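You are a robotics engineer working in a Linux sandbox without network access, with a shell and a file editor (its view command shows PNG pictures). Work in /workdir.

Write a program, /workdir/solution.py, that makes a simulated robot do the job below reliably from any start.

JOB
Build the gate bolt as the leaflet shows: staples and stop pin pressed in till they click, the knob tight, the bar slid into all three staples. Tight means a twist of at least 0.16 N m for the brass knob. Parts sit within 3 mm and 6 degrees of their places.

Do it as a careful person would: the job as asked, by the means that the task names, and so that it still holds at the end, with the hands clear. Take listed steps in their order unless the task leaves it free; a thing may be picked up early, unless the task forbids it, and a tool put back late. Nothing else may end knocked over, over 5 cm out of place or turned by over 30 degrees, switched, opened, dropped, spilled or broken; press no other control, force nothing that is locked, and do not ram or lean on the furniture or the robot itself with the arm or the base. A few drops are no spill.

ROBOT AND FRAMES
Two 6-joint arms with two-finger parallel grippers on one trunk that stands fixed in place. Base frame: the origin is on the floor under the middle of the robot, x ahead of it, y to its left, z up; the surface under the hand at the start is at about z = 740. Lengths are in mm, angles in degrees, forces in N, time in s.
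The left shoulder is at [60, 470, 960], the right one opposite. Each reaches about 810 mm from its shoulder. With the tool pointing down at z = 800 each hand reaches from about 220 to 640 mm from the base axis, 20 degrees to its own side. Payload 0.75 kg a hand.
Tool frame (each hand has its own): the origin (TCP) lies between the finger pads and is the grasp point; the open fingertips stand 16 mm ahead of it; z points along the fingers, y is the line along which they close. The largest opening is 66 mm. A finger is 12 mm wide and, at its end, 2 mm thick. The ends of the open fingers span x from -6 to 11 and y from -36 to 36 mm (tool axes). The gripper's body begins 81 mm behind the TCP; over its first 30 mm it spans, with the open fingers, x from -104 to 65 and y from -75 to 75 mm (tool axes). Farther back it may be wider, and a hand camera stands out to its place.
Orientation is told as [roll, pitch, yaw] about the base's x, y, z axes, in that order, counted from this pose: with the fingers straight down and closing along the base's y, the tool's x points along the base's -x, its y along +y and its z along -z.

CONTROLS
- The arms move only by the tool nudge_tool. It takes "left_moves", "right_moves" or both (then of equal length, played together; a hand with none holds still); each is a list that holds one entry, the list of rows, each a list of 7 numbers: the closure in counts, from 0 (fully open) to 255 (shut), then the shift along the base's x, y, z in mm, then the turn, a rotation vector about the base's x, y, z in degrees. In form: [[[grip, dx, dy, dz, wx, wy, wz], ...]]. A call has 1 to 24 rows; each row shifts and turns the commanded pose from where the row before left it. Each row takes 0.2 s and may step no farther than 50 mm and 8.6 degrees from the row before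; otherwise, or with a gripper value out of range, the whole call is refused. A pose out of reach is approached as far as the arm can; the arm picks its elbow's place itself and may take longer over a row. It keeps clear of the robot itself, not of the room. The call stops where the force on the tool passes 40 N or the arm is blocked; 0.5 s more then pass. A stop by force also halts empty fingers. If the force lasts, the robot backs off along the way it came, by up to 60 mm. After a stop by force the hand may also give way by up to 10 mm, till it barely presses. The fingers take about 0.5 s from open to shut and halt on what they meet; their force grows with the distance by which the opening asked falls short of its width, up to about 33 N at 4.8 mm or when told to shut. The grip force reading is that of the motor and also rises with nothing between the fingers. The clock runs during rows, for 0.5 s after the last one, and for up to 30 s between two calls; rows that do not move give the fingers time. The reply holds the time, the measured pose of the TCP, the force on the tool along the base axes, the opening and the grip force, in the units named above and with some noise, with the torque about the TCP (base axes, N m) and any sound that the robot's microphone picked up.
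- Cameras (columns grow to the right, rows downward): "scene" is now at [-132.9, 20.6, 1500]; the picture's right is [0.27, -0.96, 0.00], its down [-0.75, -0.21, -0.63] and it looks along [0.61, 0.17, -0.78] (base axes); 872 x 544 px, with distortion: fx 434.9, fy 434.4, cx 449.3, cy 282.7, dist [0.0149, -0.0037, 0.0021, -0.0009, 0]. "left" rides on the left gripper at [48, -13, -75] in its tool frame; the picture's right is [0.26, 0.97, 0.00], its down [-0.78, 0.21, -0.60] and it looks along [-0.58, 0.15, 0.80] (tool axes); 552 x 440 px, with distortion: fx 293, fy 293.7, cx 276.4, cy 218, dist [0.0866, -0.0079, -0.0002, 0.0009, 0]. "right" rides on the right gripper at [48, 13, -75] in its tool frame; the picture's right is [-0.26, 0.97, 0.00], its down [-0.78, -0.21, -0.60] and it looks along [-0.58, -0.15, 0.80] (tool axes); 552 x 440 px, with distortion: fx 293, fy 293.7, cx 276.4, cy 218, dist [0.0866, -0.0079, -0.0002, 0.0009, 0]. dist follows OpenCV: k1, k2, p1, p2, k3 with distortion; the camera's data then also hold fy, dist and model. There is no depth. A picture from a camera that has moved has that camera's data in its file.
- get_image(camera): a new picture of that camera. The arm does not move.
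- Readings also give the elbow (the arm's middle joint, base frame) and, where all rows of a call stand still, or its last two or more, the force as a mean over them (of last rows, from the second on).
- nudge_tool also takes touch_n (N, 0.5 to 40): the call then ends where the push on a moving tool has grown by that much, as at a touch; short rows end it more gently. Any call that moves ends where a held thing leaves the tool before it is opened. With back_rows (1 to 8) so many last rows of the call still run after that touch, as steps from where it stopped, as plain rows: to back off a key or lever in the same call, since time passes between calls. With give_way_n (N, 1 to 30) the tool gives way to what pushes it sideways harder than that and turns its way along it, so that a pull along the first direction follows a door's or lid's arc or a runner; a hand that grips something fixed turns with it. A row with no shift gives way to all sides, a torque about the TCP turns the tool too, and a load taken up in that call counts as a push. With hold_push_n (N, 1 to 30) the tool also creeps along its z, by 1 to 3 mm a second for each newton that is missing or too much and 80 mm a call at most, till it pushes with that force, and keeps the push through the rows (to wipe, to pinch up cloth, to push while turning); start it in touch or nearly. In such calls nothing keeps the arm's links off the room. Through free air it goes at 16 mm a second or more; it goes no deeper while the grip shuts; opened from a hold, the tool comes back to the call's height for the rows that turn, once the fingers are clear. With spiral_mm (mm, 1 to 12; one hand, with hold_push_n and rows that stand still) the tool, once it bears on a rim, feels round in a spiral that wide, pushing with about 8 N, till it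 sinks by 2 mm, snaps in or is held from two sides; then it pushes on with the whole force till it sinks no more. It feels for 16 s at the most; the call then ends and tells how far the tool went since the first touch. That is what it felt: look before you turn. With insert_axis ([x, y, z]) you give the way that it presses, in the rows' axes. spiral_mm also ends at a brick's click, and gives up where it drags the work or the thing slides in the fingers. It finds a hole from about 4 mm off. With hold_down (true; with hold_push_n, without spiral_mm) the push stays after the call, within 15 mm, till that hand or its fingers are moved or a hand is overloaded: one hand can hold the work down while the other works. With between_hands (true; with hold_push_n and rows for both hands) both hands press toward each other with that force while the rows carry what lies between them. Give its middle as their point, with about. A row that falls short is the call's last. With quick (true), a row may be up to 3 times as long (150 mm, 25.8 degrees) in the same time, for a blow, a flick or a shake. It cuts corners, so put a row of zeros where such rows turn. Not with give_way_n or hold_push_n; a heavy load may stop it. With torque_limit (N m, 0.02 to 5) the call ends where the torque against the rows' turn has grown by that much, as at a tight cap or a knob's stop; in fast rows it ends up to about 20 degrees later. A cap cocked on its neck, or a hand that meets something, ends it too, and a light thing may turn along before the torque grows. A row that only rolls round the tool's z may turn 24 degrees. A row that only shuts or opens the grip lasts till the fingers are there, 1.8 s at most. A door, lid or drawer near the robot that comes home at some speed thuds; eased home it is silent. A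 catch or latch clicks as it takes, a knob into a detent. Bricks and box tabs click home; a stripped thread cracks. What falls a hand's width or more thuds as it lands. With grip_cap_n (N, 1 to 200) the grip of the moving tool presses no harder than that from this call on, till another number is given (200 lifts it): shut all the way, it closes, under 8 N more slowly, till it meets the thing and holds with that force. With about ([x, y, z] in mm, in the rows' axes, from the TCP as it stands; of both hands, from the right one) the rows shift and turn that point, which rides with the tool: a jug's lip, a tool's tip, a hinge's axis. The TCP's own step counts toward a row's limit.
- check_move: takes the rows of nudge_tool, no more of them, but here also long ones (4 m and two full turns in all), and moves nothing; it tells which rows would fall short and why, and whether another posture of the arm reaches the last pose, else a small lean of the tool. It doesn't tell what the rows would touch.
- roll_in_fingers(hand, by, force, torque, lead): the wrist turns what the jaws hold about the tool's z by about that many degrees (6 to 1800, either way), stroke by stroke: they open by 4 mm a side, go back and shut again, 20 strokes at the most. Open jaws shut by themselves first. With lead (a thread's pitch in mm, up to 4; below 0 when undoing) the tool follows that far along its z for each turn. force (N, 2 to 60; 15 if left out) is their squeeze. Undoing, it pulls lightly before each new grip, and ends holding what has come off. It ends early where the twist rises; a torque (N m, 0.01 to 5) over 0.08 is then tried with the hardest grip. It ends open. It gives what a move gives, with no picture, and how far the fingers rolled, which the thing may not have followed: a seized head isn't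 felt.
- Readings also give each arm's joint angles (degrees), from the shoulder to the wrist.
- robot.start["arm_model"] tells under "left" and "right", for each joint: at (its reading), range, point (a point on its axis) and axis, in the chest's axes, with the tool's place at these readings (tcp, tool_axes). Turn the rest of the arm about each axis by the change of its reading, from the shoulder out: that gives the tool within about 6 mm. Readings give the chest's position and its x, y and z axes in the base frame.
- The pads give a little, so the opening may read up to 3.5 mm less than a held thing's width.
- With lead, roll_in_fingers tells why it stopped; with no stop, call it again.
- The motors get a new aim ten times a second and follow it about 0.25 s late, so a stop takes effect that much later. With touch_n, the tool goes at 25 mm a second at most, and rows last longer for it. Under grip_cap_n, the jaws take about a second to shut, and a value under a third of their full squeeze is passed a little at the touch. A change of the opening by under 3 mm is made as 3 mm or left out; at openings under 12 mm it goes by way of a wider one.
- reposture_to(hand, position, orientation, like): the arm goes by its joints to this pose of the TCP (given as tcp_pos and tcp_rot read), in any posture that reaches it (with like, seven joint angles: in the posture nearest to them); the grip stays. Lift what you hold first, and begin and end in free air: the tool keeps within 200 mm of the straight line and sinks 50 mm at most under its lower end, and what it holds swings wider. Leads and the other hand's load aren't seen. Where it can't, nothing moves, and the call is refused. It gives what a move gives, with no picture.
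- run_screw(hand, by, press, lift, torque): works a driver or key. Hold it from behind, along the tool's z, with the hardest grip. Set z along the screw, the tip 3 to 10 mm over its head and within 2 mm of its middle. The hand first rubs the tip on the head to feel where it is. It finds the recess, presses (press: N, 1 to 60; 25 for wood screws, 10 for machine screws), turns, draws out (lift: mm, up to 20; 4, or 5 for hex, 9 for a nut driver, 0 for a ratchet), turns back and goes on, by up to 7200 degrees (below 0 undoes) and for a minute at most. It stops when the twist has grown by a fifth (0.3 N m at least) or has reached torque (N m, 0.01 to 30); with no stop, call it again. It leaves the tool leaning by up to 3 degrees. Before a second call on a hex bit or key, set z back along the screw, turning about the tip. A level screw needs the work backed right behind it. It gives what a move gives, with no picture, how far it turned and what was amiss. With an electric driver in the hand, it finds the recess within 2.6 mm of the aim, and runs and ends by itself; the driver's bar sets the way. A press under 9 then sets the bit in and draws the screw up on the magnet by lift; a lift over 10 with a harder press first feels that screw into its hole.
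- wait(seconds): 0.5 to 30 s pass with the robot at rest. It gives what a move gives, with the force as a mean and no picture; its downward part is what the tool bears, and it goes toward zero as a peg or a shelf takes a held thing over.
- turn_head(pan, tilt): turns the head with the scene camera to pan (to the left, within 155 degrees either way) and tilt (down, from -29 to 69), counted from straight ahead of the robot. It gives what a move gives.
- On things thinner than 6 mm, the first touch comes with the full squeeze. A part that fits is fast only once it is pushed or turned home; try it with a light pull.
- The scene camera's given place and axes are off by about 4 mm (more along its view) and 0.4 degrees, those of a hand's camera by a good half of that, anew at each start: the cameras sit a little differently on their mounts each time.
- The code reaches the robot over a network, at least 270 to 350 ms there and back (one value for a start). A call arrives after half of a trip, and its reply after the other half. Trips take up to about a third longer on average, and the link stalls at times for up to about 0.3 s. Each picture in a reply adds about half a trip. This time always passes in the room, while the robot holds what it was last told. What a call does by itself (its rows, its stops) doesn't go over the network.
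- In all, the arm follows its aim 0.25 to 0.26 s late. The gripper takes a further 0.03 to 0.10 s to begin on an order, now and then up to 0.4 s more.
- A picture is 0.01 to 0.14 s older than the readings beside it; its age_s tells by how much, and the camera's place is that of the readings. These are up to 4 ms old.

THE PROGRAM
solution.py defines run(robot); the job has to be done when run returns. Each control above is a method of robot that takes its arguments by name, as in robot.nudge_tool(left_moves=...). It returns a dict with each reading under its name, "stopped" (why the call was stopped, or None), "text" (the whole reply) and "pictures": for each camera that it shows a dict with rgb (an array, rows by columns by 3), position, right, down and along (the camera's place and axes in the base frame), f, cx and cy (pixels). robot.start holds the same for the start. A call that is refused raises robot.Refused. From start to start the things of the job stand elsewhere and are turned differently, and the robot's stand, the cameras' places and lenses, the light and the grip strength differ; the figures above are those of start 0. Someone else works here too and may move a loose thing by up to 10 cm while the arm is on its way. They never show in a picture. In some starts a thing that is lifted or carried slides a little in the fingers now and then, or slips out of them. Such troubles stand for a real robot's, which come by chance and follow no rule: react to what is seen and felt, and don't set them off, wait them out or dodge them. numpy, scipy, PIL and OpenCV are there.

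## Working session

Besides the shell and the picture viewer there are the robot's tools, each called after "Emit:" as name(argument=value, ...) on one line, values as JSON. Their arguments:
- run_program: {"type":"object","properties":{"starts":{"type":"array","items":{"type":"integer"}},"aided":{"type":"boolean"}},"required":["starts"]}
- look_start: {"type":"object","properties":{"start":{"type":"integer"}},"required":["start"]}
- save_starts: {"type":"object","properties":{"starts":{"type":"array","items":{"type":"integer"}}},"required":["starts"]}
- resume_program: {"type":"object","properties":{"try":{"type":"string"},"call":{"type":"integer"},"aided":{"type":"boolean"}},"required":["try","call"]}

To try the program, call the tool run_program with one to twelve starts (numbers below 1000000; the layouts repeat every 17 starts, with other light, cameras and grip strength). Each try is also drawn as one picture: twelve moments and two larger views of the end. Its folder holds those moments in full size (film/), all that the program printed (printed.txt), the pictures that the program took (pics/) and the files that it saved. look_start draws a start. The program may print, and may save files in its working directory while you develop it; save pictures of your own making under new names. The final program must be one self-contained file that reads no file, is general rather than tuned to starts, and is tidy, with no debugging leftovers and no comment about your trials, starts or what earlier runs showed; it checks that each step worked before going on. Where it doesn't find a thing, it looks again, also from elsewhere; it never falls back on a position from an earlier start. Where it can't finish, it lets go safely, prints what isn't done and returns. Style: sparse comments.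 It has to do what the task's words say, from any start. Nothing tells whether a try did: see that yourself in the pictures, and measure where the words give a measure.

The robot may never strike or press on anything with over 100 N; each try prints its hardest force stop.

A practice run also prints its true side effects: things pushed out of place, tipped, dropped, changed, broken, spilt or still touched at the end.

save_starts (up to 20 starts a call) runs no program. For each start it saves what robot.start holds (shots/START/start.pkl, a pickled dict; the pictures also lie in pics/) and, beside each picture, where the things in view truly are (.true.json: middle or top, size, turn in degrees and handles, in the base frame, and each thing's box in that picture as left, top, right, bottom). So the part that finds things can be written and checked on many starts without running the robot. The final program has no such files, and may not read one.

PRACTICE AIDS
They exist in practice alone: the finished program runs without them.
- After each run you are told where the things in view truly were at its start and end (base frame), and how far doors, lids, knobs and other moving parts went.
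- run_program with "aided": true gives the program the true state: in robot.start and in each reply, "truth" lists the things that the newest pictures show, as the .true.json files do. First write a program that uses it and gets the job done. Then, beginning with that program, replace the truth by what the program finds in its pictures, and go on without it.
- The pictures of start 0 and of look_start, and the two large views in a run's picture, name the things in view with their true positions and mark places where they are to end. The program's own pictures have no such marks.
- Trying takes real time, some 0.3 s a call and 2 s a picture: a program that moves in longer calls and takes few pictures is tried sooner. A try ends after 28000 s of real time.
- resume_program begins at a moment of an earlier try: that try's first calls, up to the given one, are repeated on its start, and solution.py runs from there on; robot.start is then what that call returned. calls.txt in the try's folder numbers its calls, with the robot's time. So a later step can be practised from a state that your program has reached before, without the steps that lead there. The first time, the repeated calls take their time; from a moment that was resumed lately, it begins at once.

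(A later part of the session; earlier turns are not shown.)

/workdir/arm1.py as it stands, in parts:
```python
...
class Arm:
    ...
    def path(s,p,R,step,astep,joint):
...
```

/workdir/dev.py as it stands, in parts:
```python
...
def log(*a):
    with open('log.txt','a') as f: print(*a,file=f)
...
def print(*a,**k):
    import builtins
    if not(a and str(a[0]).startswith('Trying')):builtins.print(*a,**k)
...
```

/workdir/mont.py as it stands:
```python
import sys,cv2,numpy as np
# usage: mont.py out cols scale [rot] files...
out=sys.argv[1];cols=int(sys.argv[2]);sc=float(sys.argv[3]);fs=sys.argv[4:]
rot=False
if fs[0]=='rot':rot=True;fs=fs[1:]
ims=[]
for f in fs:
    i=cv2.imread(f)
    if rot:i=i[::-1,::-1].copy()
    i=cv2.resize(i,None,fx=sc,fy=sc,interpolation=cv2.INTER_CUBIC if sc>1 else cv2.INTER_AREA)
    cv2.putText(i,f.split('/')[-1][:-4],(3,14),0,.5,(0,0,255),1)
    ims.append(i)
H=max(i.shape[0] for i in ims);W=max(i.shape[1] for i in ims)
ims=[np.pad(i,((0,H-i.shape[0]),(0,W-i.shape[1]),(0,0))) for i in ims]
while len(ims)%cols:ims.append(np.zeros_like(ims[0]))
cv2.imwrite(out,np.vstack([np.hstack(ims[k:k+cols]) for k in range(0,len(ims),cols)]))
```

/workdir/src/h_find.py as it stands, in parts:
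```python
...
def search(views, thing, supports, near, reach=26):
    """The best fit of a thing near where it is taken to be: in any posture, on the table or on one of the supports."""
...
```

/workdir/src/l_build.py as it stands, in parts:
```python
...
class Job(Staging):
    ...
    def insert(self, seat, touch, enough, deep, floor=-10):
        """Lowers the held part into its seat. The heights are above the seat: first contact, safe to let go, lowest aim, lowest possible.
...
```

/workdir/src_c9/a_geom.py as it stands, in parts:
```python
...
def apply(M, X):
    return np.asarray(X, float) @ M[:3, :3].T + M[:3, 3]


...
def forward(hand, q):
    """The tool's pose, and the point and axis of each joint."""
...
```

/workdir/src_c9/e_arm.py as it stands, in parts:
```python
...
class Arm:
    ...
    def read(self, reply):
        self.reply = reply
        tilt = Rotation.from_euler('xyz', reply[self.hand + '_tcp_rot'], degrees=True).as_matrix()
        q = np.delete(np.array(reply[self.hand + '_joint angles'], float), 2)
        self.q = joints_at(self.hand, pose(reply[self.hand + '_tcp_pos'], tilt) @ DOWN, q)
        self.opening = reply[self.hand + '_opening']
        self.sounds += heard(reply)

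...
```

Emit:
run_program(starts=[68,69,70,71,72,73,74,75,76,77,78,79], aided=true)

```text
start 68: the program ran to its end; ended at 2025 s after 860 calls; force stops 0; side effects: none; picture: runs/052_start68/film.png
truly, at the start (base frame, mm): oak show board middle [558.0, 98.0, 758.0], turned -86.0 degrees; back plate middle [403.0, 539.0, 753.0], turned 66.0 degrees; keeper plate middle [351.0, 354.0, 757.0], turned 44.0 degrees; slide bar middle [515.0, 417.0, 754.0], turned -168.0 degrees; guide staple middle [357.0, 183.0, 747.0], turned 163.0 degrees; guide staple middle [573.0, -258.0, 747.0], turned 4.0 degrees; guide staple middle [314.0, 8.0, 747.0], turned -56.0 degrees; brass knob middle [302.0, -158.0, 753.0], turned -145.0 degrees; stop pin middle [343.0, -347.0, 748.0], turned -60.0 degrees; staple rack middle [370.0, -180.0, 752.0], turned -90.0 degrees; plate rest middle [381.0, 389.0, 747.0], turned -72.0 degrees
truly, at the end (base frame, mm): oak show board middle [513.0, 204.0, 758.0], turned -110.0 degrees; back plate middle [516.0, 213.0, 770.0], turned -110.0 degrees; keeper plate middle [477.0, 108.0, 770.0], turned -110.0 degrees; slide bar middle [505.0, 184.0, 779.0], turned -111.0 degrees; guide staple middle [532.0, 256.0, 774.0], turned 70.0 degrees; guide staple middle [477.0, 108.0, 774.0], turned 69.0 degrees; guide staple middle [500.0, 171.0, 774.0], turned 69.0 degrees; brass knob middle [512.0, 201.0, 797.0], turned 88.0 degrees; stop pin middle [556.0, 321.0, 771.0], turned 55.0 degrees; plate rest middle [381.0, 389.0, 747.0], turned -72.0 degrees; staple rack middle [370.0, -180.0, 752.0], turned -90.0 degrees
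BUILT

start 69: the program ran to its end; ended at 2137 s after 951 calls; force stops 0; side effects: none; picture: runs/052_start69/film.png
truly, at the start (base frame, mm): oak show board middle [617.0, 75.0, 758.0], turned 93.0 degrees; back plate middle [386.0, 53.0, 742.0], turned -88.0 degrees; keeper plate middle [338.0, 427.0, 752.0], turned 43.0 degrees; slide bar middle [601.0, 393.0, 746.0], turned 49.0 degrees; guide staple middle [393.0, -456.0, 747.0], turned -49.0 degrees; guide staple middle [475.0, -156.0, 747.0], turned 56.0 degrees; guide staple middle [481.0, -55.0, 747.0], turned 140.0 degrees; brass knob middle [312.0, -34.0, 753.0], turned -157.0 degrees; stop pin middle [321.0, -304.0, 748.0], turned 81.0 degrees; staple rack middle [370.0, -230.0, 752.0], turned -90.0 degrees; plate rest middle [398.0, 363.0, 747.0], turned -110.0 degrees
truly, at the end (base frame, mm): oak show board middle [550.0, 266.0, 758.0], turned 66.0 degrees; back plate middle [546.0, 256.0, 770.0], turned -114.0 degrees; keeper plate middle [592.0, 358.0, 770.0], turned -114.0 degrees; slide bar middle [558.0, 284.0, 779.0], turned 66.0 degrees; guide staple middle [592.0, 359.0, 774.0], turned -114.0 degrees; guide staple middle [564.0, 298.0, 774.0], turned -115.0 degrees; guide staple middle [528.0, 215.0, 774.0], turned 66.0 degrees; brass knob middle [551.0, 267.0, 797.0], turned -92.0 degrees; stop pin middle [499.0, 152.0, 771.0], turned -145.0 degrees; plate rest middle [398.0, 363.0, 747.0], turned -110.0 degrees; staple rack middle [370.0, -230.0, 752.0], turned -90.0 degrees
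BUILT

start 70: the program ran to its end; ended at 2030 s after 903 calls; force stops 0; side effects: none; picture: runs/052_start70/film.png
truly, at the start (base frame, mm): oak show board middle [556.0, -43.0, 758.0], turned -104.0 degrees; back plate middle [608.0, 263.0, 742.0], turned -127.0 degrees; keeper plate middle [461.0, 340.0, 756.0], turned 52.0 degrees; slide bar middle [367.0, 10.0, 746.0], turned -49.0 degrees; guide staple middle [619.0, -275.0, 747.0], turned 34.0 degrees; guide staple middle [373.0, -108.0, 747.0], turned -127.0 degrees; guide staple middle [302.0, -325.0, 747.0], turned 12.0 degrees; brass knob middle [316.0, -144.0, 753.0], turned 93.0 degrees; stop pin middle [576.0, -272.0, 748.0], turned -49.0 degrees; staple rack middle [370.0, -280.0, 752.0], turned -90.0 degrees; plate rest middle [381.0, 267.0, 747.0], turned -105.0 degrees
truly, at the end (base frame, mm): oak show board middle [528.0, 250.0, 758.0], turned -100.0 degrees; back plate middle [529.0, 260.0, 770.0], turned 79.0 degrees; keeper plate middle [509.0, 150.0, 770.0], turned 80.0 degrees; slide bar middle [524.0, 230.0, 779.0], turned -101.0 degrees; guide staple middle [509.0, 150.0, 774.0], turned 78.0 degrees; guide staple middle [538.0, 304.0, 774.0], turned 79.0 degrees; guide staple middle [521.0, 216.0, 774.0], turned 80.0 degrees; brass knob middle [527.0, 248.0, 797.0], turned 100.0 degrees; stop pin middle [550.0, 373.0, 771.0], turned 70.0 degrees; staple rack middle [370.0, -280.0, 752.0], turned -90.0 degrees; plate rest middle [381.0, 267.0, 747.0], turned -105.0 degrees
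BUILT

start 71: the program ran to its end; ended at 1956 s after 860 calls; force stops 0; side effects: none; picture: runs/052_start71/film.png
truly, at the start (base frame, mm): oak show board middle [587.0, 124.0, 758.0], turned -87.0 degrees; back plate middle [360.0, 586.0, 755.0], turned 135.0 degrees; keeper plate middle [626.0, 371.0, 742.0], turned -104.0 degrees; slide bar middle [358.0, 379.0, 760.0], turned -25.0 degrees; guide staple middle [445.0, 164.0, 747.0], turned -145.0 degrees; guide staple middle [305.0, -180.0, 747.0], turned -6.0 degrees; guide staple middle [409.0, 81.0, 747.0], turned -5.0 degrees; brass knob middle [304.0, 4.0, 753.0], turned -123.0 degrees; stop pin middle [403.0, -235.0, 748.0], turned -90.0 degrees; staple rack middle [370.0, -80.0, 752.0], turned -90.0 degrees; plate rest middle [373.0, 467.0, 747.0], turned -87.0 degrees
truly, at the end (base frame, mm): oak show board middle [533.0, 259.0, 758.0], turned -85.0 degrees; back plate middle [532.0, 269.0, 770.0], turned 95.0 degrees; keeper plate middle [542.0, 158.0, 770.0], turned -85.0 degrees; slide bar middle [535.0, 240.0, 779.0], turned -85.0 degrees; guide staple middle [536.0, 224.0, 774.0], turned 95.0 degrees; guide staple middle [542.0, 158.0, 774.0], turned 95.0 degrees; guide staple middle [528.0, 314.0, 774.0], turned 94.0 degrees; brass knob middle [533.0, 258.0, 797.0], turned 87.0 degrees; stop pin middle [521.0, 384.0, 771.0], turned 65.0 degrees; plate rest middle [373.0, 467.0, 747.0], turned -87.0 degrees
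BUILT

start 72: the program ran to its end; ended at 2071 s after 896 calls; force stops 0; side effects: none; picture: runs/052_start72/film.png
truly, at the start (base frame, mm): oak show board middle [515.0, 62.0, 758.0], turned -95.0 degrees; back plate middle [339.0, 459.0, 756.0], turned -156.0 degrees; keeper plate middle [289.0, 118.0, 742.0], turned 73.0 degrees; slide bar middle [501.0, 345.0, 746.0], turned -80.0 degrees; guide staple middle [536.0, -141.0, 747.0], turned 136.0 degrees; guide staple middle [362.0, 112.0, 747.0], turned -90.0 degrees; guide staple middle [447.0, -230.0, 747.0], turned 41.0 degrees; brass knob middle [269.0, -255.0, 753.0], turned -89.0 degrees; stop pin middle [271.0, 17.0, 748.0], turned 2.0 degrees; staple rack middle [320.0, -180.0, 752.0], turned -90.0 degrees; plate rest middle [345.0, 370.0, 747.0], turned -90.0 degrees
truly, at the end (base frame, mm): oak show board middle [482.0, 153.0, 758.0], turned -93.0 degrees; back plate middle [483.0, 163.0, 770.0], turned 87.0 degrees; keeper plate middle [477.0, 51.0, 770.0], turned -93.0 degrees; slide bar middle [481.0, 134.0, 779.0], turned -93.0 degrees; guide staple middle [480.0, 118.0, 774.0], turned 87.0 degrees; guide staple middle [485.0, 208.0, 774.0], turned 86.0 degrees; guide staple middle [477.0, 51.0, 774.0], turned 87.0 degrees; brass knob middle [482.0, 152.0, 797.0], turned -75.0 degrees; stop pin middle [488.0, 278.0, 771.0], turned 120.0 degrees; plate rest middle [345.0, 370.0, 747.0], turned -90.0 degrees; staple rack middle [320.0, -180.0, 752.0], turned -90.0 degrees
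BUILT

start 73: the program ran to its end; ended at 2727 s after 1164 calls; force stops 0; side effects: none; picture: runs/052_start73/film.png
truly, at the start (base frame, mm): oak show board middle [561.0, 76.0, 758.0], turned -93.0 degrees; back plate middle [429.0, 516.0, 756.0], turned -12.0 degrees; keeper plate middle [331.0, 182.0, 742.0], turned -77.0 degrees; slide bar middle [439.0, 348.0, 756.0], turned 97.0 degrees; guide staple middle [328.0, 82.0, 747.0], turned 113.0 degrees; guide staple middle [445.0, 92.0, 747.0], turned 44.0 degrees; guide staple middle [552.0, -176.0, 747.0], turned -156.0 degrees; brass knob middle [304.0, -191.0, 753.0], turned -82.0 degrees; stop pin middle [435.0, -180.0, 748.0], turned 162.0 degrees; staple rack middle [370.0, -180.0, 752.0], turned -90.0 degrees; plate rest middle [432.0, 418.0, 747.0], turned -83.0 degrees
truly, at the end (base frame, mm): oak show board middle [504.0, 163.0, 758.0], turned -127.0 degrees; back plate middle [510.0, 170.0, 770.0], turned -127.0 degrees; keeper plate middle [443.0, 80.0, 770.0], turned 53.0 degrees; slide bar middle [491.0, 146.0, 779.0], turned -127.0 degrees; guide staple middle [537.0, 207.0, 774.0], turned -126.0 degrees; guide staple middle [483.0, 135.0, 774.0], turned -126.0 degrees; guide staple middle [443.0, 81.0, 774.0], turned 54.0 degrees; brass knob middle [502.0, 160.0, 797.0], turned 62.0 degrees; stop pin middle [578.0, 263.0, 771.0], turned 72.0 degrees; plate rest middle [433.0, 418.0, 747.0], turned -83.0 degrees; staple rack middle [370.0, -180.0, 752.0], turned -90.0 degrees
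BUILT

start 74: the program ran to its end; ended at 1488 s after 706 calls; force stops 0; side effects: bolt knob on the floor; picture: runs/052_start74/film.png
truly, at the start (base frame, mm): oak show board middle [547.0, -26.0, 758.0], turned 81.0 degrees; back plate middle [443.0, 372.0, 756.0], turned -45.0 degrees; keeper plate middle [417.0, 17.0, 742.0], turned 99.0 degrees; slide bar middle [365.0, 220.0, 746.0], turned 155.0 degrees; guide staple middle [312.0, 82.0, 747.0], turned -98.0 degrees; guide staple middle [386.0, 115.0, 747.0], turned -127.0 degrees; guide staple middle [414.0, -51.0, 747.0], turned -103.0 degrees; brass knob middle [305.0, 46.0, 753.0], turned -88.0 degrees; stop pin middle [353.0, -128.0, 748.0], turned 142.0 degrees; staple rack middle [307.0, -128.0, 752.0], turned -90.0 degrees; plate rest middle [478.0, 377.0, 747.0], turned -65.0 degrees
truly, at the end (base frame, mm): oak show board middle [547.0, -26.0, 758.0], turned 81.0 degrees; back plate middle [443.0, 372.0, 756.0], turned -45.0 degrees; keeper plate middle [587.0, 437.0, 742.0], turned 4.0 degrees; slide bar middle [363.0, 280.0, 746.0], turned -91.0 degrees; guide staple middle [312.0, 82.0, 747.0], turned 22.0 degrees; guide staple middle [386.0, 115.0, 747.0], turned -127.0 degrees; guide staple middle [414.0, -51.0, 747.0], turned -103.0 degrees; stop pin middle [353.0, -128.0, 748.0], turned 142.0 degrees; plate rest middle [478.0, 377.0, 747.0], turned -65.0 degrees
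GAVE UP bring the board within reach it went wrong too often

start 75: the program ran to its end; ended at 2026 s after 870 calls; force stops 0; side effects: none; picture: runs/052_start75/film.png
truly, at the start (base frame, mm): oak show board middle [542.0, -3.0, 758.0], turned -87.0 degrees; back plate middle [515.0, 388.0, 751.0], turned 169.0 degrees; keeper plate middle [430.0, 550.0, 742.0], turned 31.0 degrees; slide bar middle [353.0, 125.0, 746.0], turned 97.0 degrees; guide staple middle [470.0, -386.0, 747.0], turned 83.0 degrees; guide staple middle [302.0, -293.0, 747.0], turned 7.0 degrees; guide staple middle [552.0, -262.0, 747.0], turned 4.0 degrees; brass knob middle [330.0, -43.0, 753.0], turned -73.0 degrees; stop pin middle [325.0, -161.0, 748.0], turned -38.0 degrees; staple rack middle [370.0, -180.0, 752.0], turned -90.0 degrees; plate rest middle [402.0, 354.0, 747.0], turned -99.0 degrees
truly, at the end (base frame, mm): oak show board middle [502.0, 179.0, 758.0], turned -110.0 degrees; back plate middle [506.0, 188.0, 770.0], turned 70.0 degrees; keeper plate middle [467.0, 83.0, 770.0], turned -111.0 degrees; slide bar middle [496.0, 161.0, 779.0], turned -110.0 degrees; guide staple middle [467.0, 83.0, 774.0], turned 69.0 degrees; guide staple middle [522.0, 230.0, 774.0], turned 69.0 degrees; guide staple middle [490.0, 146.0, 774.0], turned 70.0 degrees; brass knob middle [502.0, 178.0, 797.0], turned 85.0 degrees; stop pin middle [546.0, 296.0, 771.0], turned 120.0 degrees; plate rest middle [402.0, 354.0, 747.0], turned -99.0 degrees
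BUILT

start 76: the program ran to its end; ended at 2103 s after 923 calls; force stops 0; side effects: none; picture: runs/052_start76/film.png
truly, at the start (base frame, mm): oak show board middle [529.0, 125.0, 758.0], turned 155.0 degrees; back plate middle [476.0, 468.0, 751.0], turned -167.0 degrees; keeper plate middle [467.0, 346.0, 752.0], turned 116.0 degrees; slide bar middle [299.0, 296.0, 746.0], turned -82.0 degrees; guide staple middle [310.0, 105.0, 747.0], turned -126.0 degrees; guide staple middle [533.0, -219.0, 747.0], turned 143.0 degrees; guide staple middle [523.0, -126.0, 747.0], turned 77.0 degrees; brass knob middle [321.0, -362.0, 753.0], turned -5.0 degrees; stop pin middle [504.0, -25.0, 748.0], turned 86.0 degrees; staple rack middle [370.0, -180.0, 752.0], turned -90.0 degrees; plate rest middle [380.0, 389.0, 747.0], turned -81.0 degrees
truly, at the end (base frame, mm): oak show board middle [441.0, 172.0, 758.0], turned -142.0 degrees; back plate middle [449.0, 177.0, 770.0], turned -142.0 degrees; keeper plate middle [361.0, 109.0, 770.0], turned -142.0 degrees; slide bar middle [424.0, 158.0, 779.0], turned -142.0 degrees; guide staple middle [484.0, 206.0, 774.0], turned -141.0 degrees; guide staple middle [361.0, 109.0, 774.0], turned 38.0 degrees; guide staple middle [414.0, 150.0, 774.0], turned -143.0 degrees; brass knob middle [438.0, 169.0, 797.0], turned 47.0 degrees; stop pin middle [539.0, 249.0, 771.0], turned 79.0 degrees; plate rest middle [380.0, 389.0, 747.0], turned -81.0 degrees; staple rack middle [370.0, -180.0, 752.0], turned -90.0 degrees
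BUILT

start 77: the program ran to its end; ended at 1952 s after 866 calls; force stops 0; side effects: none; picture: runs/052_start77/film.png
truly, at the start (base frame, mm): oak show board middle [546.0, 180.0, 758.0], turned -101.0 degrees; back plate middle [515.0, 557.0, 756.0], turned 31.0 degrees; keeper plate middle [403.0, 259.0, 742.0], turned 103.0 degrees; slide bar middle [467.0, 371.0, 749.0], turned -4.0 degrees; guide staple middle [317.0, -200.0, 747.0], turned 2.0 degrees; guide staple middle [315.0, 146.0, 747.0], turned 152.0 degrees; guide staple middle [410.0, 146.0, 747.0], turned -149.0 degrees; brass knob middle [384.0, -266.0, 753.0], turned 119.0 degrees; stop pin middle [462.0, -213.0, 748.0], turned -77.0 degrees; staple rack middle [370.0, -80.0, 752.0], turned -90.0 degrees; plate rest middle [460.0, 500.0, 747.0], turned -93.0 degrees
truly, at the end (base frame, mm): oak show board middle [519.0, 212.0, 758.0], turned -95.0 degrees; back plate middle [520.0, 222.0, 770.0], turned -95.0 degrees; keeper plate middle [511.0, 110.0, 770.0], turned 86.0 degrees; slide bar middle [517.0, 191.0, 779.0], turned -95.0 degrees; guide staple middle [511.0, 110.0, 774.0], turned 86.0 degrees; guide staple middle [524.0, 267.0, 774.0], turned 85.0 degrees; guide staple middle [516.0, 177.0, 774.0], turned 85.0 degrees; brass knob middle [519.0, 209.0, 797.0], turned 73.0 degrees; stop pin middle [529.0, 337.0, 771.0], turned 96.0 degrees; plate rest middle [460.0, 500.0, 747.0], turned -93.0 degrees
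BUILT

start 78: the program ran to its end; ended at 2446 s after 1087 calls; force stops 0; side effects: none; picture: runs/052_start78/film.png
truly, at the start (base frame, mm): oak show board middle [525.0, 160.0, 758.0], turned -90.0 degrees; back plate middle [539.0, 494.0, 742.0], turned -62.0 degrees; keeper plate middle [308.0, 307.0, 742.0], turned -174.0 degrees; slide bar middle [330.0, 166.0, 746.0], turned -105.0 degrees; guide staple middle [643.0, 91.0, 747.0], turned 64.0 degrees; guide staple middle [496.0, -123.0, 747.0], turned 115.0 degrees; guide staple middle [412.0, 101.0, 747.0], turned 104.0 degrees; brass knob middle [526.0, -29.0, 753.0], turned -118.0 degrees; stop pin middle [347.0, -261.0, 748.0], turned -58.0 degrees; staple rack middle [370.0, -80.0, 752.0], turned -90.0 degrees; plate rest middle [395.0, 470.0, 747.0], turned -90.0 degrees
truly, at the end (base frame, mm): oak show board middle [489.0, 194.0, 758.0], turned -88.0 degrees; back plate middle [489.0, 204.0, 770.0], turned -88.0 degrees; keeper plate middle [493.0, 92.0, 770.0], turned -88.0 degrees; slide bar middle [490.0, 173.0, 779.0], turned -88.0 degrees; guide staple middle [491.0, 159.0, 774.0], turned 92.0 degrees; guide staple middle [493.0, 92.0, 774.0], turned 93.0 degrees; guide staple middle [487.0, 249.0, 774.0], turned 92.0 degrees; brass knob middle [490.0, 191.0, 797.0], turned 113.0 degrees; stop pin middle [485.0, 319.0, 771.0], turned 101.0 degrees; plate rest middle [395.0, 470.0, 747.0], turned -90.0 degrees
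BUILT

start 79: the program ran to its end; ended at 1995 s after 872 calls; force stops 0; side effects: none; picture: runs/052_start79/film.png
truly, at the start (base frame, mm): oak show board middle [499.0, 173.0, 758.0], turned -175.0 degrees; back plate middle [313.0, 386.0, 756.0], turned 90.0 degrees; keeper plate middle [575.0, 420.0, 742.0], turned 122.0 degrees; slide bar middle [544.0, 294.0, 746.0], turned -12.0 degrees; guide staple middle [296.0, -182.0, 747.0], turned -157.0 degrees; guide staple middle [316.0, 46.0, 747.0], turned 113.0 degrees; guide staple middle [551.0, 35.0, 747.0], turned 47.0 degrees; brass knob middle [428.0, -216.0, 753.0], turned -139.0 degrees; stop pin middle [302.0, -93.0, 748.0], turned -118.0 degrees; staple rack middle [370.0, -180.0, 752.0], turned -90.0 degrees; plate rest middle [370.0, 390.0, 747.0], turned -92.0 degrees; leaflet middle [794.0, 157.0, 873.0], turned -83.0 degrees
truly, at the end (base frame, mm): oak show board middle [433.0, 159.0, 758.0], turned -136.0 degrees; back plate middle [441.0, 166.0, 770.0], turned 44.0 degrees; keeper plate middle [360.0, 88.0, 770.0], turned -136.0 degrees; slide bar middle [419.0, 146.0, 779.0], turned -136.0 degrees; guide staple middle [360.0, 88.0, 774.0], turned 44.0 degrees; guide staple middle [473.0, 197.0, 774.0], turned -136.0 degrees; guide staple middle [408.0, 135.0, 774.0], turned -136.0 degrees; brass knob middle [432.0, 158.0, 797.0], turned 48.0 degrees; stop pin middle [523.0, 246.0, 771.0], turned 39.0 degrees; plate rest middle [370.0, 390.0, 747.0], turned -92.0 degrees
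BUILT
```

```bash
cd /workdir; ./S 052 | cut -c1-130;  W=170 ./L 052_start74 'settle|let_go|fit\[' | awk '/##### bring/{p=1} p' | grep -B22 -A10 -m1 -E 'TROUBLE|thud'
```

```text
== 052_start68 BUILT 766 t 1816.4 real 861 cpu 73
   n 8 worst [(1.7, 'bar', [21.5, -0.7, 11.0], 0)]
== 052_start69 BUILT 858 t 1949.9 real 949 cpu 85
TROUBLE 23 find_the_board the left camera does not see the board as expected
TROUBLE 195 bring_the_board_within_reach the held thing left the tool
   n 8 worst [(1.3, 'keeper plate', [101.1, -0.9, 2.0], 0)]
== 052_start70 BUILT 812 t 1840.8 real 898 cpu 78
   n 8 worst [(1.3, 'staple', [101.8, -1.3, 6.0], 0)]
== 052_start71 BUILT 756 t 1750.2 real 898 cpu 79
   n 8 worst [(1.3, 'pin', [-125.6, -1.1, 3.0], 1)]
== 052_start72 BUILT 807 t 1888.0 real 959 cpu 86
TROUBLE 181 lay_the_keeper_plate_on_its_pegs the keeper plate has moved
TROUBLE 559 screw_the_knob_in the held thing left the tool
TROUBLE 585 screw_the_knob_in the held thing left the tool
   n 8 worst [(1.0, 'knob', [1.0, 0.1, 29.0], 0)]
== 052_start73 BUILT 1055 t 2500.2 real 1193 cpu 177
TROUBLE 160 lay_the_back_plate_on_its_pegs the held thing left the tool
TROUBLE 188 lay_the_back_plate_on_its_pegs the held thing left the tool
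TROUBLE 319 press_staple_1_in the held thing left the tool
TROUBLE 348 press_staple_1_in the grip on the staple failed
TROUBLE 369 press_staple_1_in the grip on the staple failed
TROUBLE 392 press_staple_1_in the grip on the staple failed
TROUBLE 413 press_staple_1_in the grip on the staple failed
TROUBLE 527 press_staple_2_in the staple has moved
   n 8 worst [(1.6, 'knob', [3.6, 0.2, 29.0], 0)]
== 052_start74 GAVE UP it went wrong too often 87 t 251.5 real 143 cpu 22
TROUBLE 127 bring_the_board_within_reach the held thing left the tool
TROUBLE 157 bring_the_board_within_reach the held thing left the tool
   n 7 worst [(420.8, 'back plate', [376.8, 165.0, -12.0], 0), (364.2, 'keeper plate', [463.6, 32.9, -26.0], 0), (343.5, 'bar', [2
== 052_start75 BUILT 777 t 1820.5 real 870 cpu 77
TROUBLE 13 find_the_board the left camera does not see the board as expected
   n 8 worst [(1.4, 'staple', [-54.8, 1.4, 6.0], 0)]
== 052_start76 BUILT 830 t 1905.9 real 950 cpu 77
TROUBLE 219 lay_the_keeper_plate_on_its_pegs the held thing left the tool
   n 8 worst [(2.3, 'knob', [4.2, 0.5, 29.0], 0)]
== 052_start77 BUILT 768 t 1753.4 real 880 cpu 81
   n 8 worst [(1.1, 'bar', [21.1, -0.2, 11.0], 0)]
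== 052_start78 BUILT 994 t 2240.8 real 1082 cpu 91
TROUBLE 168 lay_the_keeper_plate_on_its_pegs the held thing left the tool
TROUBLE 304 lay_the_keeper_plate_on_its_pegs the keeper plate does not go in
   n 8 worst [(1.3, 'knob', [3.0, 0.9, 29.0], 0)]
== 052_start79 BUILT 786 t 1802.4 real 906 cpu 86
   n 8 worst [(1.0, 'bar', [19.1, -0.4, 11.0], 0)]
    100-101 open_to 0 o=17.8 
    101-101 unthread left 
  91-102 pick 
  102 > put_down left @[361. 286. 740.]
    102-104 travel @[361. 289.7 786.2] q[ 32. 20. 120. 1. 38. 124.] t295.2 
    105-108 creep @[361. 289.7 761.2] => 0.10 miss [-0.5 0.3 -0.2 0.1 0.1 -0.3] F[-2.6, 0.1, -3.1] 
    108-109 open_to 26.80 o=26.7 
  102-110 put_down 
91-110 move => True cpu3.3
  110-111 open_to 66 o=65.6 
  111-112 travel @[396.1 38.2 851.3] q[ 54. 32. 88. -7. 36. 149.] t311.3 
  113-114 travel @[451.7 61.7 839.5] q[ 37. 45. 65. 31. 63. 149.] t315.3 
110-115 examine keeper plate[415 23 749] => keeper plate[418 24 742] 
115 > move keeper plate[418 24 742] (grip(z[ 0. 0. -1.],o66,w1.00),grip(z[ 0. 0. -1.],o66,w1.00)) 
  115-115 plan_move keeper plate[418 24 742] (grip(z[ 0. 0. -1.],o66,w1.00),grip(z[ 0. 0. -1.],o66,w1.00)) => (left,grip(z[ 0. 0. -1.],o66,w1.00),@[0. 0. 0.],@[581. 462. 
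  115 > pick left keeper plate[418 24 742] grip(z[ 0. 0. -1.],o66,w1.00) @[0. 0. 0.]
    115-116 travel @[418. 27.7 794.9] q[ 51. 56. 50. 5. 73. 149.] t325.9 
    117-117 confirm View keeper plate[419 24 742] 
    120-124 creep @[418.1 27.6 758.1] [ 3.5 0. 16.2] 4.50 [-0. -0. -1.] => -0.95 miss [ 0.1 -0. 0.9 0.3 -0.2 -0.2] F[-5.6, 8.1, 0.1] 
    124-125 open_to 0 o=53.7 
  115-126 pick 
  126 > put_down left @[581. 462. 740.]
      *** 127 ['heard: thud'] stopped in row 23 (left hand): the held thing left the tool; the commanded pose is now the measured one
    126-127 travel @[584.6 462. 782.3] => !! the left arm was stopped: stopped in row 23 (left hand): the held thing left the tool; the commanded pose is now the measured
  126-127 put_down => !! the left arm was stopped: stopped in row 23 (left hand): the held thing left the tool; the commanded pose is now the measured one 
115-127 move => !! the left arm was stopped: stopped in row 23 (left hand): the held thing left the tool; the commanded pose is now the measured one cpu7.5
TROUBLE 127 bring_the_board_within_reach the left arm was stopped: stopped in row 23 (left hand): the held thing left the tool; the commanded pose is now the measured one
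127 > recover
      129-130 travel @[ 250. 480. 1050.] q[ -4. -33. 120. 4. 90. -4.] t354.4 
  129-131 review 
  131 > seek keeper plate[580 459 742]
    131-132 open_to 66 o=65.6 
    132-133 travel @[550. 486.6 949.8] q[-11. 25. 82. 28. 70. 40.] t361.0 
```

```bash
cd /workdir && W=190 ./L 052_start74 'let_go|fit\[' | awk '/131 > seek/{p=1} p' | sed -n 4,62p; python3 mont.py v/a.png 2 0.9 runs/052_start74/f01[45]*confirm0.jpg runs/052_start74/f01[56]*review0.jpg
```

```text
      134-135 travel @[600.3 459.5 844.8] q[-5. 47. 60. 19. 75. 80.] t364.4 
      136-137 travel @[563.4 454.9 844.9] q[-6. 31. 90. 28. 50. 11.] t368.6 
    134-138 examine keeper plate[583 444 742] => keeper plate[583 446 743] 
  131-138 seek 
127-138 recover cpu1.7
  138-139 travel @[322.4 72.5 855. ] q[46. 29. 92. 33. 57. 28.] t376.9 
  140-141 travel @[305.6 32.8 855.7] q[60. 36. 75. 4. 69. 90.] t380.4 
138-142 examine knob[307 54 753] => knob[306 51 753] 
142 > move knob[306 51 753] (grip(z[ 0.77 0. -0.64],o42,w1.00),grip(z[ 0.77 0. -0.64],o35,w0.80)) 
  142-142 plan_move knob[306 51 753] (grip(z[ 0.77 0. -0.64],o42,w1.00),grip(z[ 0.77 0. -0.64],o35,w0.80)) => (left,grip(z[1. 0. 0.],o56,w0.30),@[-12.8 0. 13. ],@[339. 506. 740.]) cpu8.2
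  142 > pick left knob[306 51 753] grip(z[1. 0. 0.],o56,w0.30) @[-12.8 0. 13. ]
    142-143 open_to 55.60 o=55.6 
    143-145 travel @[306.3 47.9 803.9] q[ 58. 36. 86. 8. 54. -31.] t399.2 
    146-146 confirm View knob[306 52 753] 
    146-149 settle @[306.3 48.4 779.8] 1.50 3 miss [-0.9 -0.2 -1.5 0.4 -0.1 0. ] F[2.0, -1.7, -1.6] 
    149-154 creep @[306.3 48.4 766.8] [ 3.5 0. 16.2] 4.50 [ 0. 0. -1.] => -0.92 miss [ 0.9 -0. 0.8 0.4 -0.6 -0.2] F[0.2, -2.4, -0.6] 
    154-154 settle @[306.3 48.4 765.8] 1.00 0.80 miss [ 0.9 -0. -0.2 0.4 -0.6 -0.2] F[0.2, -2.4, -0.6] 
    154-155 open_to 0 o=39.7 
  142-156 pick 
  156 > put_down left @[339. 506. 740.]
      *** 157 [] stopped in row 19 (left hand): the held thing left the tool; the commanded pose is now the measured one
    156-157 travel @[342.3 506. 791.4] => !! the left arm was stopped: stopped in row 19 (left hand): the held thing left the tool; the commanded pose is now the measured one q[ -4. 5. 130. 
  156-157 put_down => !! the left arm was stopped: stopped in row 19 (left hand): the held thing left the tool; the commanded pose is now the measured one 
142-157 move => !! the left arm was stopped: stopped in row 19 (left hand): the held thing left the tool; the commanded pose is now the measured one cpu10.0
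TROUBLE 157 bring_the_board_within_reach the left arm was stopped: stopped in row 19 (left hand): the held thing left the tool; the commanded pose is now the measured one
157 > recover
      *** 158 ['heard: thud, thud'] None
      159-160 travel @[ 250. 480. 1050.] q[ -4. -32. 122. 4. 89. -4.] t428.4 
  159-161 review 
  161 > seek knob[360 476 753]
    161-162 open_to 66 o=65.6 
    162-163 travel @[349.7 442.4 950.7] q[ 8. 1. 112. -1. 80. -21.] t434.2 
      164-165 travel @[364.1 454. 855.3] q[ 6. 12. 118. -2. 63. -20.] t437.2 
      166-167 travel @[378.6 488.3 855.4] q[ -3. 19. 109. 4. 72. -93.] t441.4 
    164-168 examine knob[360 476 753] cpu1.6
      168-169 travel @[ 250. 480. 1050.] q[ -4. -33. 122. 3. 88. -3.] t447.2 
    170-171 travel @[308.4 465.6 950.7] q[ -0. -6. 121. 4. 80. -0.] t450.4 
    172-173 travel @[440.1 466. 950.7] q[ 3. 16. 92. -2. 85. -26.] t453.7 
    174-175 travel @[327.1 380.2 949.8] q[ 8. 3. 111. 17. 86. -27.] t456.8 
    176-177 travel @[424.4 325.5 950.7] q[ 26. 18. 90. -4. 84. -33.] t460.2 
    178-179 travel @[308.4 615.6 950.7] q[-26. -1. 114. -2. 79. -24.] t464.7 
    180-181 travel @[440.1 616. 950.7] q[-17. 20. 87. -7. 84. -45.] t468.0 
    182-183 travel @[574.4 475.5 950.7] q[ 4. 42. 49. -8. 97. -57.] t471.4 
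    184-185 travel @[565.6 341.6 950.7] q[ 19. 38. 54. -10. 91. -71.] t474.5 
    186-187 travel @[330.2 172.9 949.8] q[ 50. 25. 78. -3. 98. -72.] t478.7 
    188-189 travel @[416. 209.9 950.7] q[ 42. 20. 84. -10. 77. -75.] t481.7 
    190-191 travel @[565.6 641.6 950.7] q[ -13. 36. 59. -11. 82. -101.] t486.9 
    192-193 travel @[575.5 225.6 950.7] q[ 30. 42. 49. -9. 81. -120.] t492.6 
    194-195 travel @[291.6 84.4 950.7] q[ 64. 13. 95. -10. 64. -111.] t496.9 
    196-197 travel @[441.6 84.4 950.7] q[ 49. 32. 65. -8. 73. -128.] t500.1 
    198-199 travel @[537.3 84.4 941.3] q[ 46. 40. 56. -19. 61. -128.] t502.9 
    200-201 travel @[263. -38.8 941.3] q[ 75. 25. 82. -22. 52. -123.] t506.9 
      202-204 travel @[ 250. 480. 1050.] q[ -3. -33. 122. 2. 88. -2.] t516.8 
    204-205 travel @[ 437.4 -138.6 949.8] q[33. 23. 84. 22. 67. 52.] t521.0 
    206-207 travel @[ 563.5 -162.7 941. ] q[24. 31. 75. 25. 50. 96.] t525.0 
    208-209 travel @[ 334. -240.1 950.7] q[ 31. 2. 109. 16. 71. 84.] t528.7 
    210-211 travel @[ 484.4 -258.4 950.7] q[ 20. 22. 83. 14. 73. 105.] t532.0 
    212-213 travel @[ 560.3 -258.4 949.8] q[ 19. 23. 83. 8. 54. 102.] t535.0 
    214-215 travel @[ 334.4 -408.4 950.7] q[ 1. -12. 125. 16. 68. 84.] t538.9 
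```

View /workdir/v/a.png

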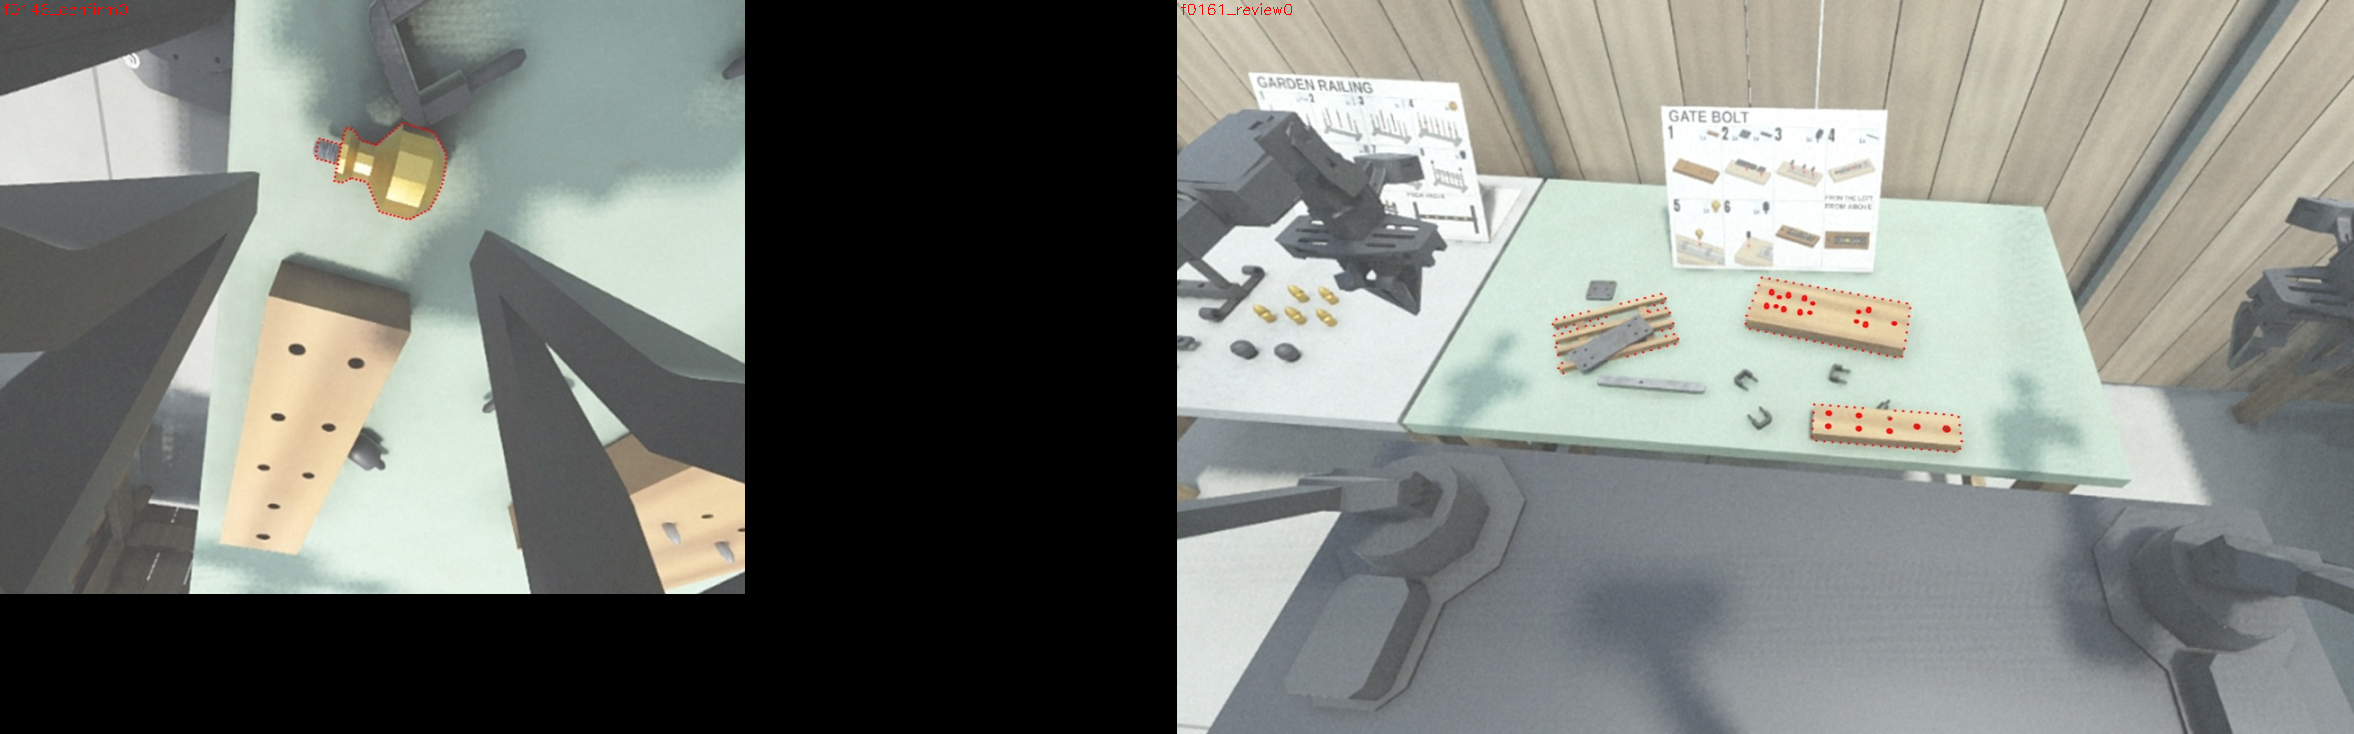

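```bash
cd /workdir && cat > /tmp/sl.py <<'E'
import sys;sys.path.insert(0,'/workdir')
from dev import *
import re
rows=[];picks=0
for f in sorted(glob.glob('/workdir/runs/04[04]_start*/log.txt')+glob.glob('/workdir/runs/05*_start*/log.txt')):
    L=open(f).read().split('\n');part=None
    for i,l in enumerate(L):
        m=re.search(r'(\d+) > pick (\w+) ([a-z ]+)\[\s*(-?\d+)\s+(-?\d+)\s+(\d+)\] grip\(z\[(.*?)\],o(\d+),w([\d.]+)',l)
        if m:part=m;picks+=1
        s=re.search(r'\*\*\* (\d+) (\[.*\]) stopped in row (\d+).*left the tool',l)
        if s and part:
            nx=next((x for x in L[i+1:i+3] if ' travel ' in x),None)
            if 'pull' in ' '.join(L[i+1:i+3]):continue
            if nx:
                q=np.array(re.search(r'q\[(.*?)\]',nx)[1].split(),float);p=apply(forward(part[2],q)[0],TIP)
            else:p=np.array([float(part[4]),float(part[5]),0])
            e=next((re.search(r'=> '+part[3]+r'\[\s*(-?\d+)\s+(-?\d+)\s+(\d+)',x) for x in L[i:] if re.search('examine.*=> '+part[3],x)),None)
            d=norm(np.array(e.groups(),float)[:2]-p[:2]) if e else -1
            rows.append((part[3],f.split('/')[-2],'row',int(s[3]),'travel' if nx else 'lift',f'h{p[2]-740:.0f}' if nx else '',p[:2].round(),f'moved {d:.0f}',s[2],'o'+part[8]))
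for r in sorted(rows,key=lambda r:(r[0],r[4])):print(*r)
print(picks)
E
python3 /tmp/sl.py
```

```text
back plate 044_start43 row 5 lift  [549. 463.] moved 241 [] o66
back plate 050_start67 row 5 lift  [385.  -2.] moved 5 [] o66
back plate 052_start73 row 5 lift  [519. 287.] moved 108 [] o66
back plate 040_start1 row 6 travel h88 [466. 144.] moved 47 [] o66
back plate 044_start34 row 14 travel h60 [543. 298.] moved 14 [] o66
back plate 044_start43 row 7 travel h97 [547. 418.] moved 45 [] o66
back plate 044_start45 row 13 travel h73 [438. 144.] moved 14 [] o66
back plate 050_start54 row 24 travel h100 [539. 274.] moved 37 [] o66
back plate 050_start67 row 12 travel h62 [449.  85.] moved 56 [] o66
back plate 050_start67 row 18 travel h98 [ 498. -187.] moved 58 [] o66
back plate 052_start73 row 12 travel h94 [513. 231.] moved 56 [] o66
bar 050_start53 row 6 lift  [362.  10.] moved 1 [] o32
bar 050_start55 row 6 lift  [538. 375.] moved 12 [] o32
bar 044_start45 row 4 travel h81 [549. 295.] moved 9 [] o32
bar 050_start55 row 4 travel h79 [538. 349.] moved 16 [] o32
keeper plate 044_start43 row 6 lift  [402. 260.] moved 1 [] o66
keeper plate 044_start43 row 5 lift  [402. 259.] moved 2 [] o66
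keeper plate 044_start43 row 5 lift  [401. 261.] moved 1 [] o66
keeper plate 050_start65 row 6 lift  [582. 593.] moved -1 [] o66
keeper plate 044_start41 row 4 travel h60 [463.  91.] moved 8 [] o66
keeper plate 044_start43 row 6 travel h93 [481. 179.] moved 72 [] o66
keeper plate 044_start45 row 6 travel h79 [566. 386.] moved 18 [] o66
keeper plate 044_start48 row 18 travel h103 [501. 267.] moved 34 [] o66
keeper plate 050_start53 row 7 travel h76 [483. 399.] moved 24 [] o66
keeper plate 052_start74 row 23 travel h222 [585. 444.] moved 3 ['heard: thud'] o66
keeper plate 052_start76 row 13 travel h106 [385. 141.] moved 11 [] o66
keeper plate 052_start78 row 18 travel h72 [492.  89.] moved 14 [] o66
keeper plate 052_start78 row 7 travel h91 [567. 276.] moved 39 [] o66
knob 044_start44 row 3 lift  [338. 111.] moved -1 [] o42
knob 044_start47 row 17 lift  [ 320. -153.] moved -1 [] o42
knob 050_start52 row 6 lift  [315. -41.] moved 2 [] o42
knob 050_start55 row 5 lift  [466. -35.] moved 4 [] o31
knob 051_start55 row 5 lift  [481. 163.] moved 1 [] o42
knob 052_start72 row 3 lift  [ 266. -195.] moved 9 [] o52
knob 040_start11 row 9 travel h79 [ 327. -161.] moved 47 [] o42
knob 050_start54 row 5 travel h77 [323.  63.] moved 66 [] o42
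knob 052_start72 row 4 travel h84 [ 317. -218.] moved 55 [] o56
knob 052_start74 row 19 travel h86 [366. 484.] moved -1 [] o56
staple 040_start11 row 6 lift  [429. -21.] moved 4 [] o41
staple 044_start48 row 6 lift  [ 571. -297.] moved 4 [] o48
staple 044_start48 row 5 lift  [ 573. -293.] moved 5 [] o48
staple 050_start52 row 6 lift  [405. -45.] moved 3 [] o48
staple 044_start45 row 5 travel h96 [491. 353.] moved 24 [] o48
staple 050_start55 row 7 travel h114 [459. -29.] moved 56 ['heard: thud'] o48
staple 052_start73 row 19 travel h103 [475. 198.] moved 57 [] o48
653
```

```bash
cd /workdir && W=200 ./L 052_start73 'let_go|travel|review|recover|settle' | awk '/^319 > /{p=1} /TROUBLE 319/{p=1} /##### press_staple_2/{p=0} p' | grep -E 'examine|> pick|creep|open_to 0|put_down|drag' | cut -c1-150 | head -44; python3 mont.py v/a.png 3 0.8 runs/052_start73/f03[3-4]*_examine[01].jpg runs/052_start73/f03[3-9]*confirm0.jpg
```

```text
    326-330 examine staple[427 208 747] => staple[422 219 757] cpu2.5
  330-334 examine staple[422 219 757] => staple[422 219 757] 
    334 > pick left staple[422 219 757] grip(z[0.01 0.01 1. ],o26,w0.34) @[ 4.4 0.1 19.3]
      339-343 creep @[429.1 220.2 780.7] [ 3.5 0. 16.2] 4.50 [-0. 0. -1.] => 0.24 miss [-1.7 2. -0.3 0.7 0.5 0.1] F[2.3, -1.1, -1.0] 
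      347-348 open_to 0 o=0.0 
  353-358 examine staple[426 220 757] => staple[423 220 757] 
    358 > pick left staple[423 220 757] grip(z[0.01 0.01 1. ],o26,w0.34) @[ 4.4 0.1 19.3]
      362-366 creep @[416.3 217.8 780.8] [ 3.5 0. 16.2] 4.50 [-0. 0. -1.] => -0.07 miss [ 0.2 -0.5 -0. -0.2 -0.2 0.1] F[-2.6, 1.1, -1.2] 
      368-369 open_to 0 o=0.0 
  375-380 examine staple[420 218 757] => staple[421 219 757] 
    380 > pick left staple[421 219 757] grip(z[0.01 0.22 0.97],o26,w0.28) @[ 4.4 0.1 19.3]
      385-390 creep @[421.4 218.7 781.8] [ 3.5 0. 16.2] 4.50 [ 0. -0. -1.] => -1.15 miss [-1. 0.6 1.2 -0.2 0.5 -0.2] F[-1.8, 0.7, -0.6] 
      391-392 open_to 0 o=0.0 
  398-403 examine staple[421 219 757] => staple[422 219 758] 
    403 > pick left staple[422 219 758] grip(z[0.01 0.22 0.97],o26,w0.28) @[ 4.4 0.1 19.3]
      408-412 creep @[428.3 219.5 780.7] [ 3.5 0. 16.2] 4.50 [ 0. -0. -1.] => -0.63 miss [ 0. 0.2 0.6 -0.1 -0.1 -0.1] F[-1.0, 0.6, -0.8] 
      412-413 open_to 0 o=0.0 
  418-423 examine staple[422 219 758] => staple[421 219 757] 
    423 > pick left staple[421 219 757] grip(z[0.01 0.01 1. ],o44,w0.27) @[ 4.4 0.1 19.3]
      428-433 creep @[421.1 222.1 780.8] [ 3.5 0. 16.2] 4.50 [-0. -0. -1.] => -0.12 miss [-2.7 0.7 0.1 0.3 0.7 0.1] F[2.8, -2.0, -0.7] 
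      435-436 open_to 0 o=28.8 
    437 > put_down left @[405. 220. 740.]
      440-443 creep @[411.3 223.7 777.5] => 0.18 miss [-1. -0.1 0.1 0.1 0.5 -0.4] F[3.2, -1.7, -1.5] 
    437-446 put_down 
  446-451 examine staple[405 220 747] => staple[412 223 747] 
  451 > pick left staple[412 223 747] grip(z[ 0.77 0. -0.64],o48,w1.00) @[-1.1 0. 7. ]
    456-460 creep @[395. 213.5 758.1] [ 3.5 0. 16.2] 4.50 [ 0. -0. -1.] => -0.52 miss [-0.7 0.8 0.5 0.3 -0.2 0.3] F[0.9, -2.0, -0.2] 
    461-462 open_to 0 o=31.1 
  468-474 creep @[527.6 200. 800.9] [19.2 0.1 34.1] => -0.54 miss [ 0. -0.3 0.3 0. 0.2 -0.3] F[-6.9, 7.4, 0.4] 
  476-477 open_to 0 o=0.0 
  480-485 creep @[537. 213. 809.] [ 3.5 0. 16.2] => 0.22 miss [ 1.4 -0.5 -0.3 -0.1 -0.1 0. ] F[2.1, -0.8, -0.3] 
```

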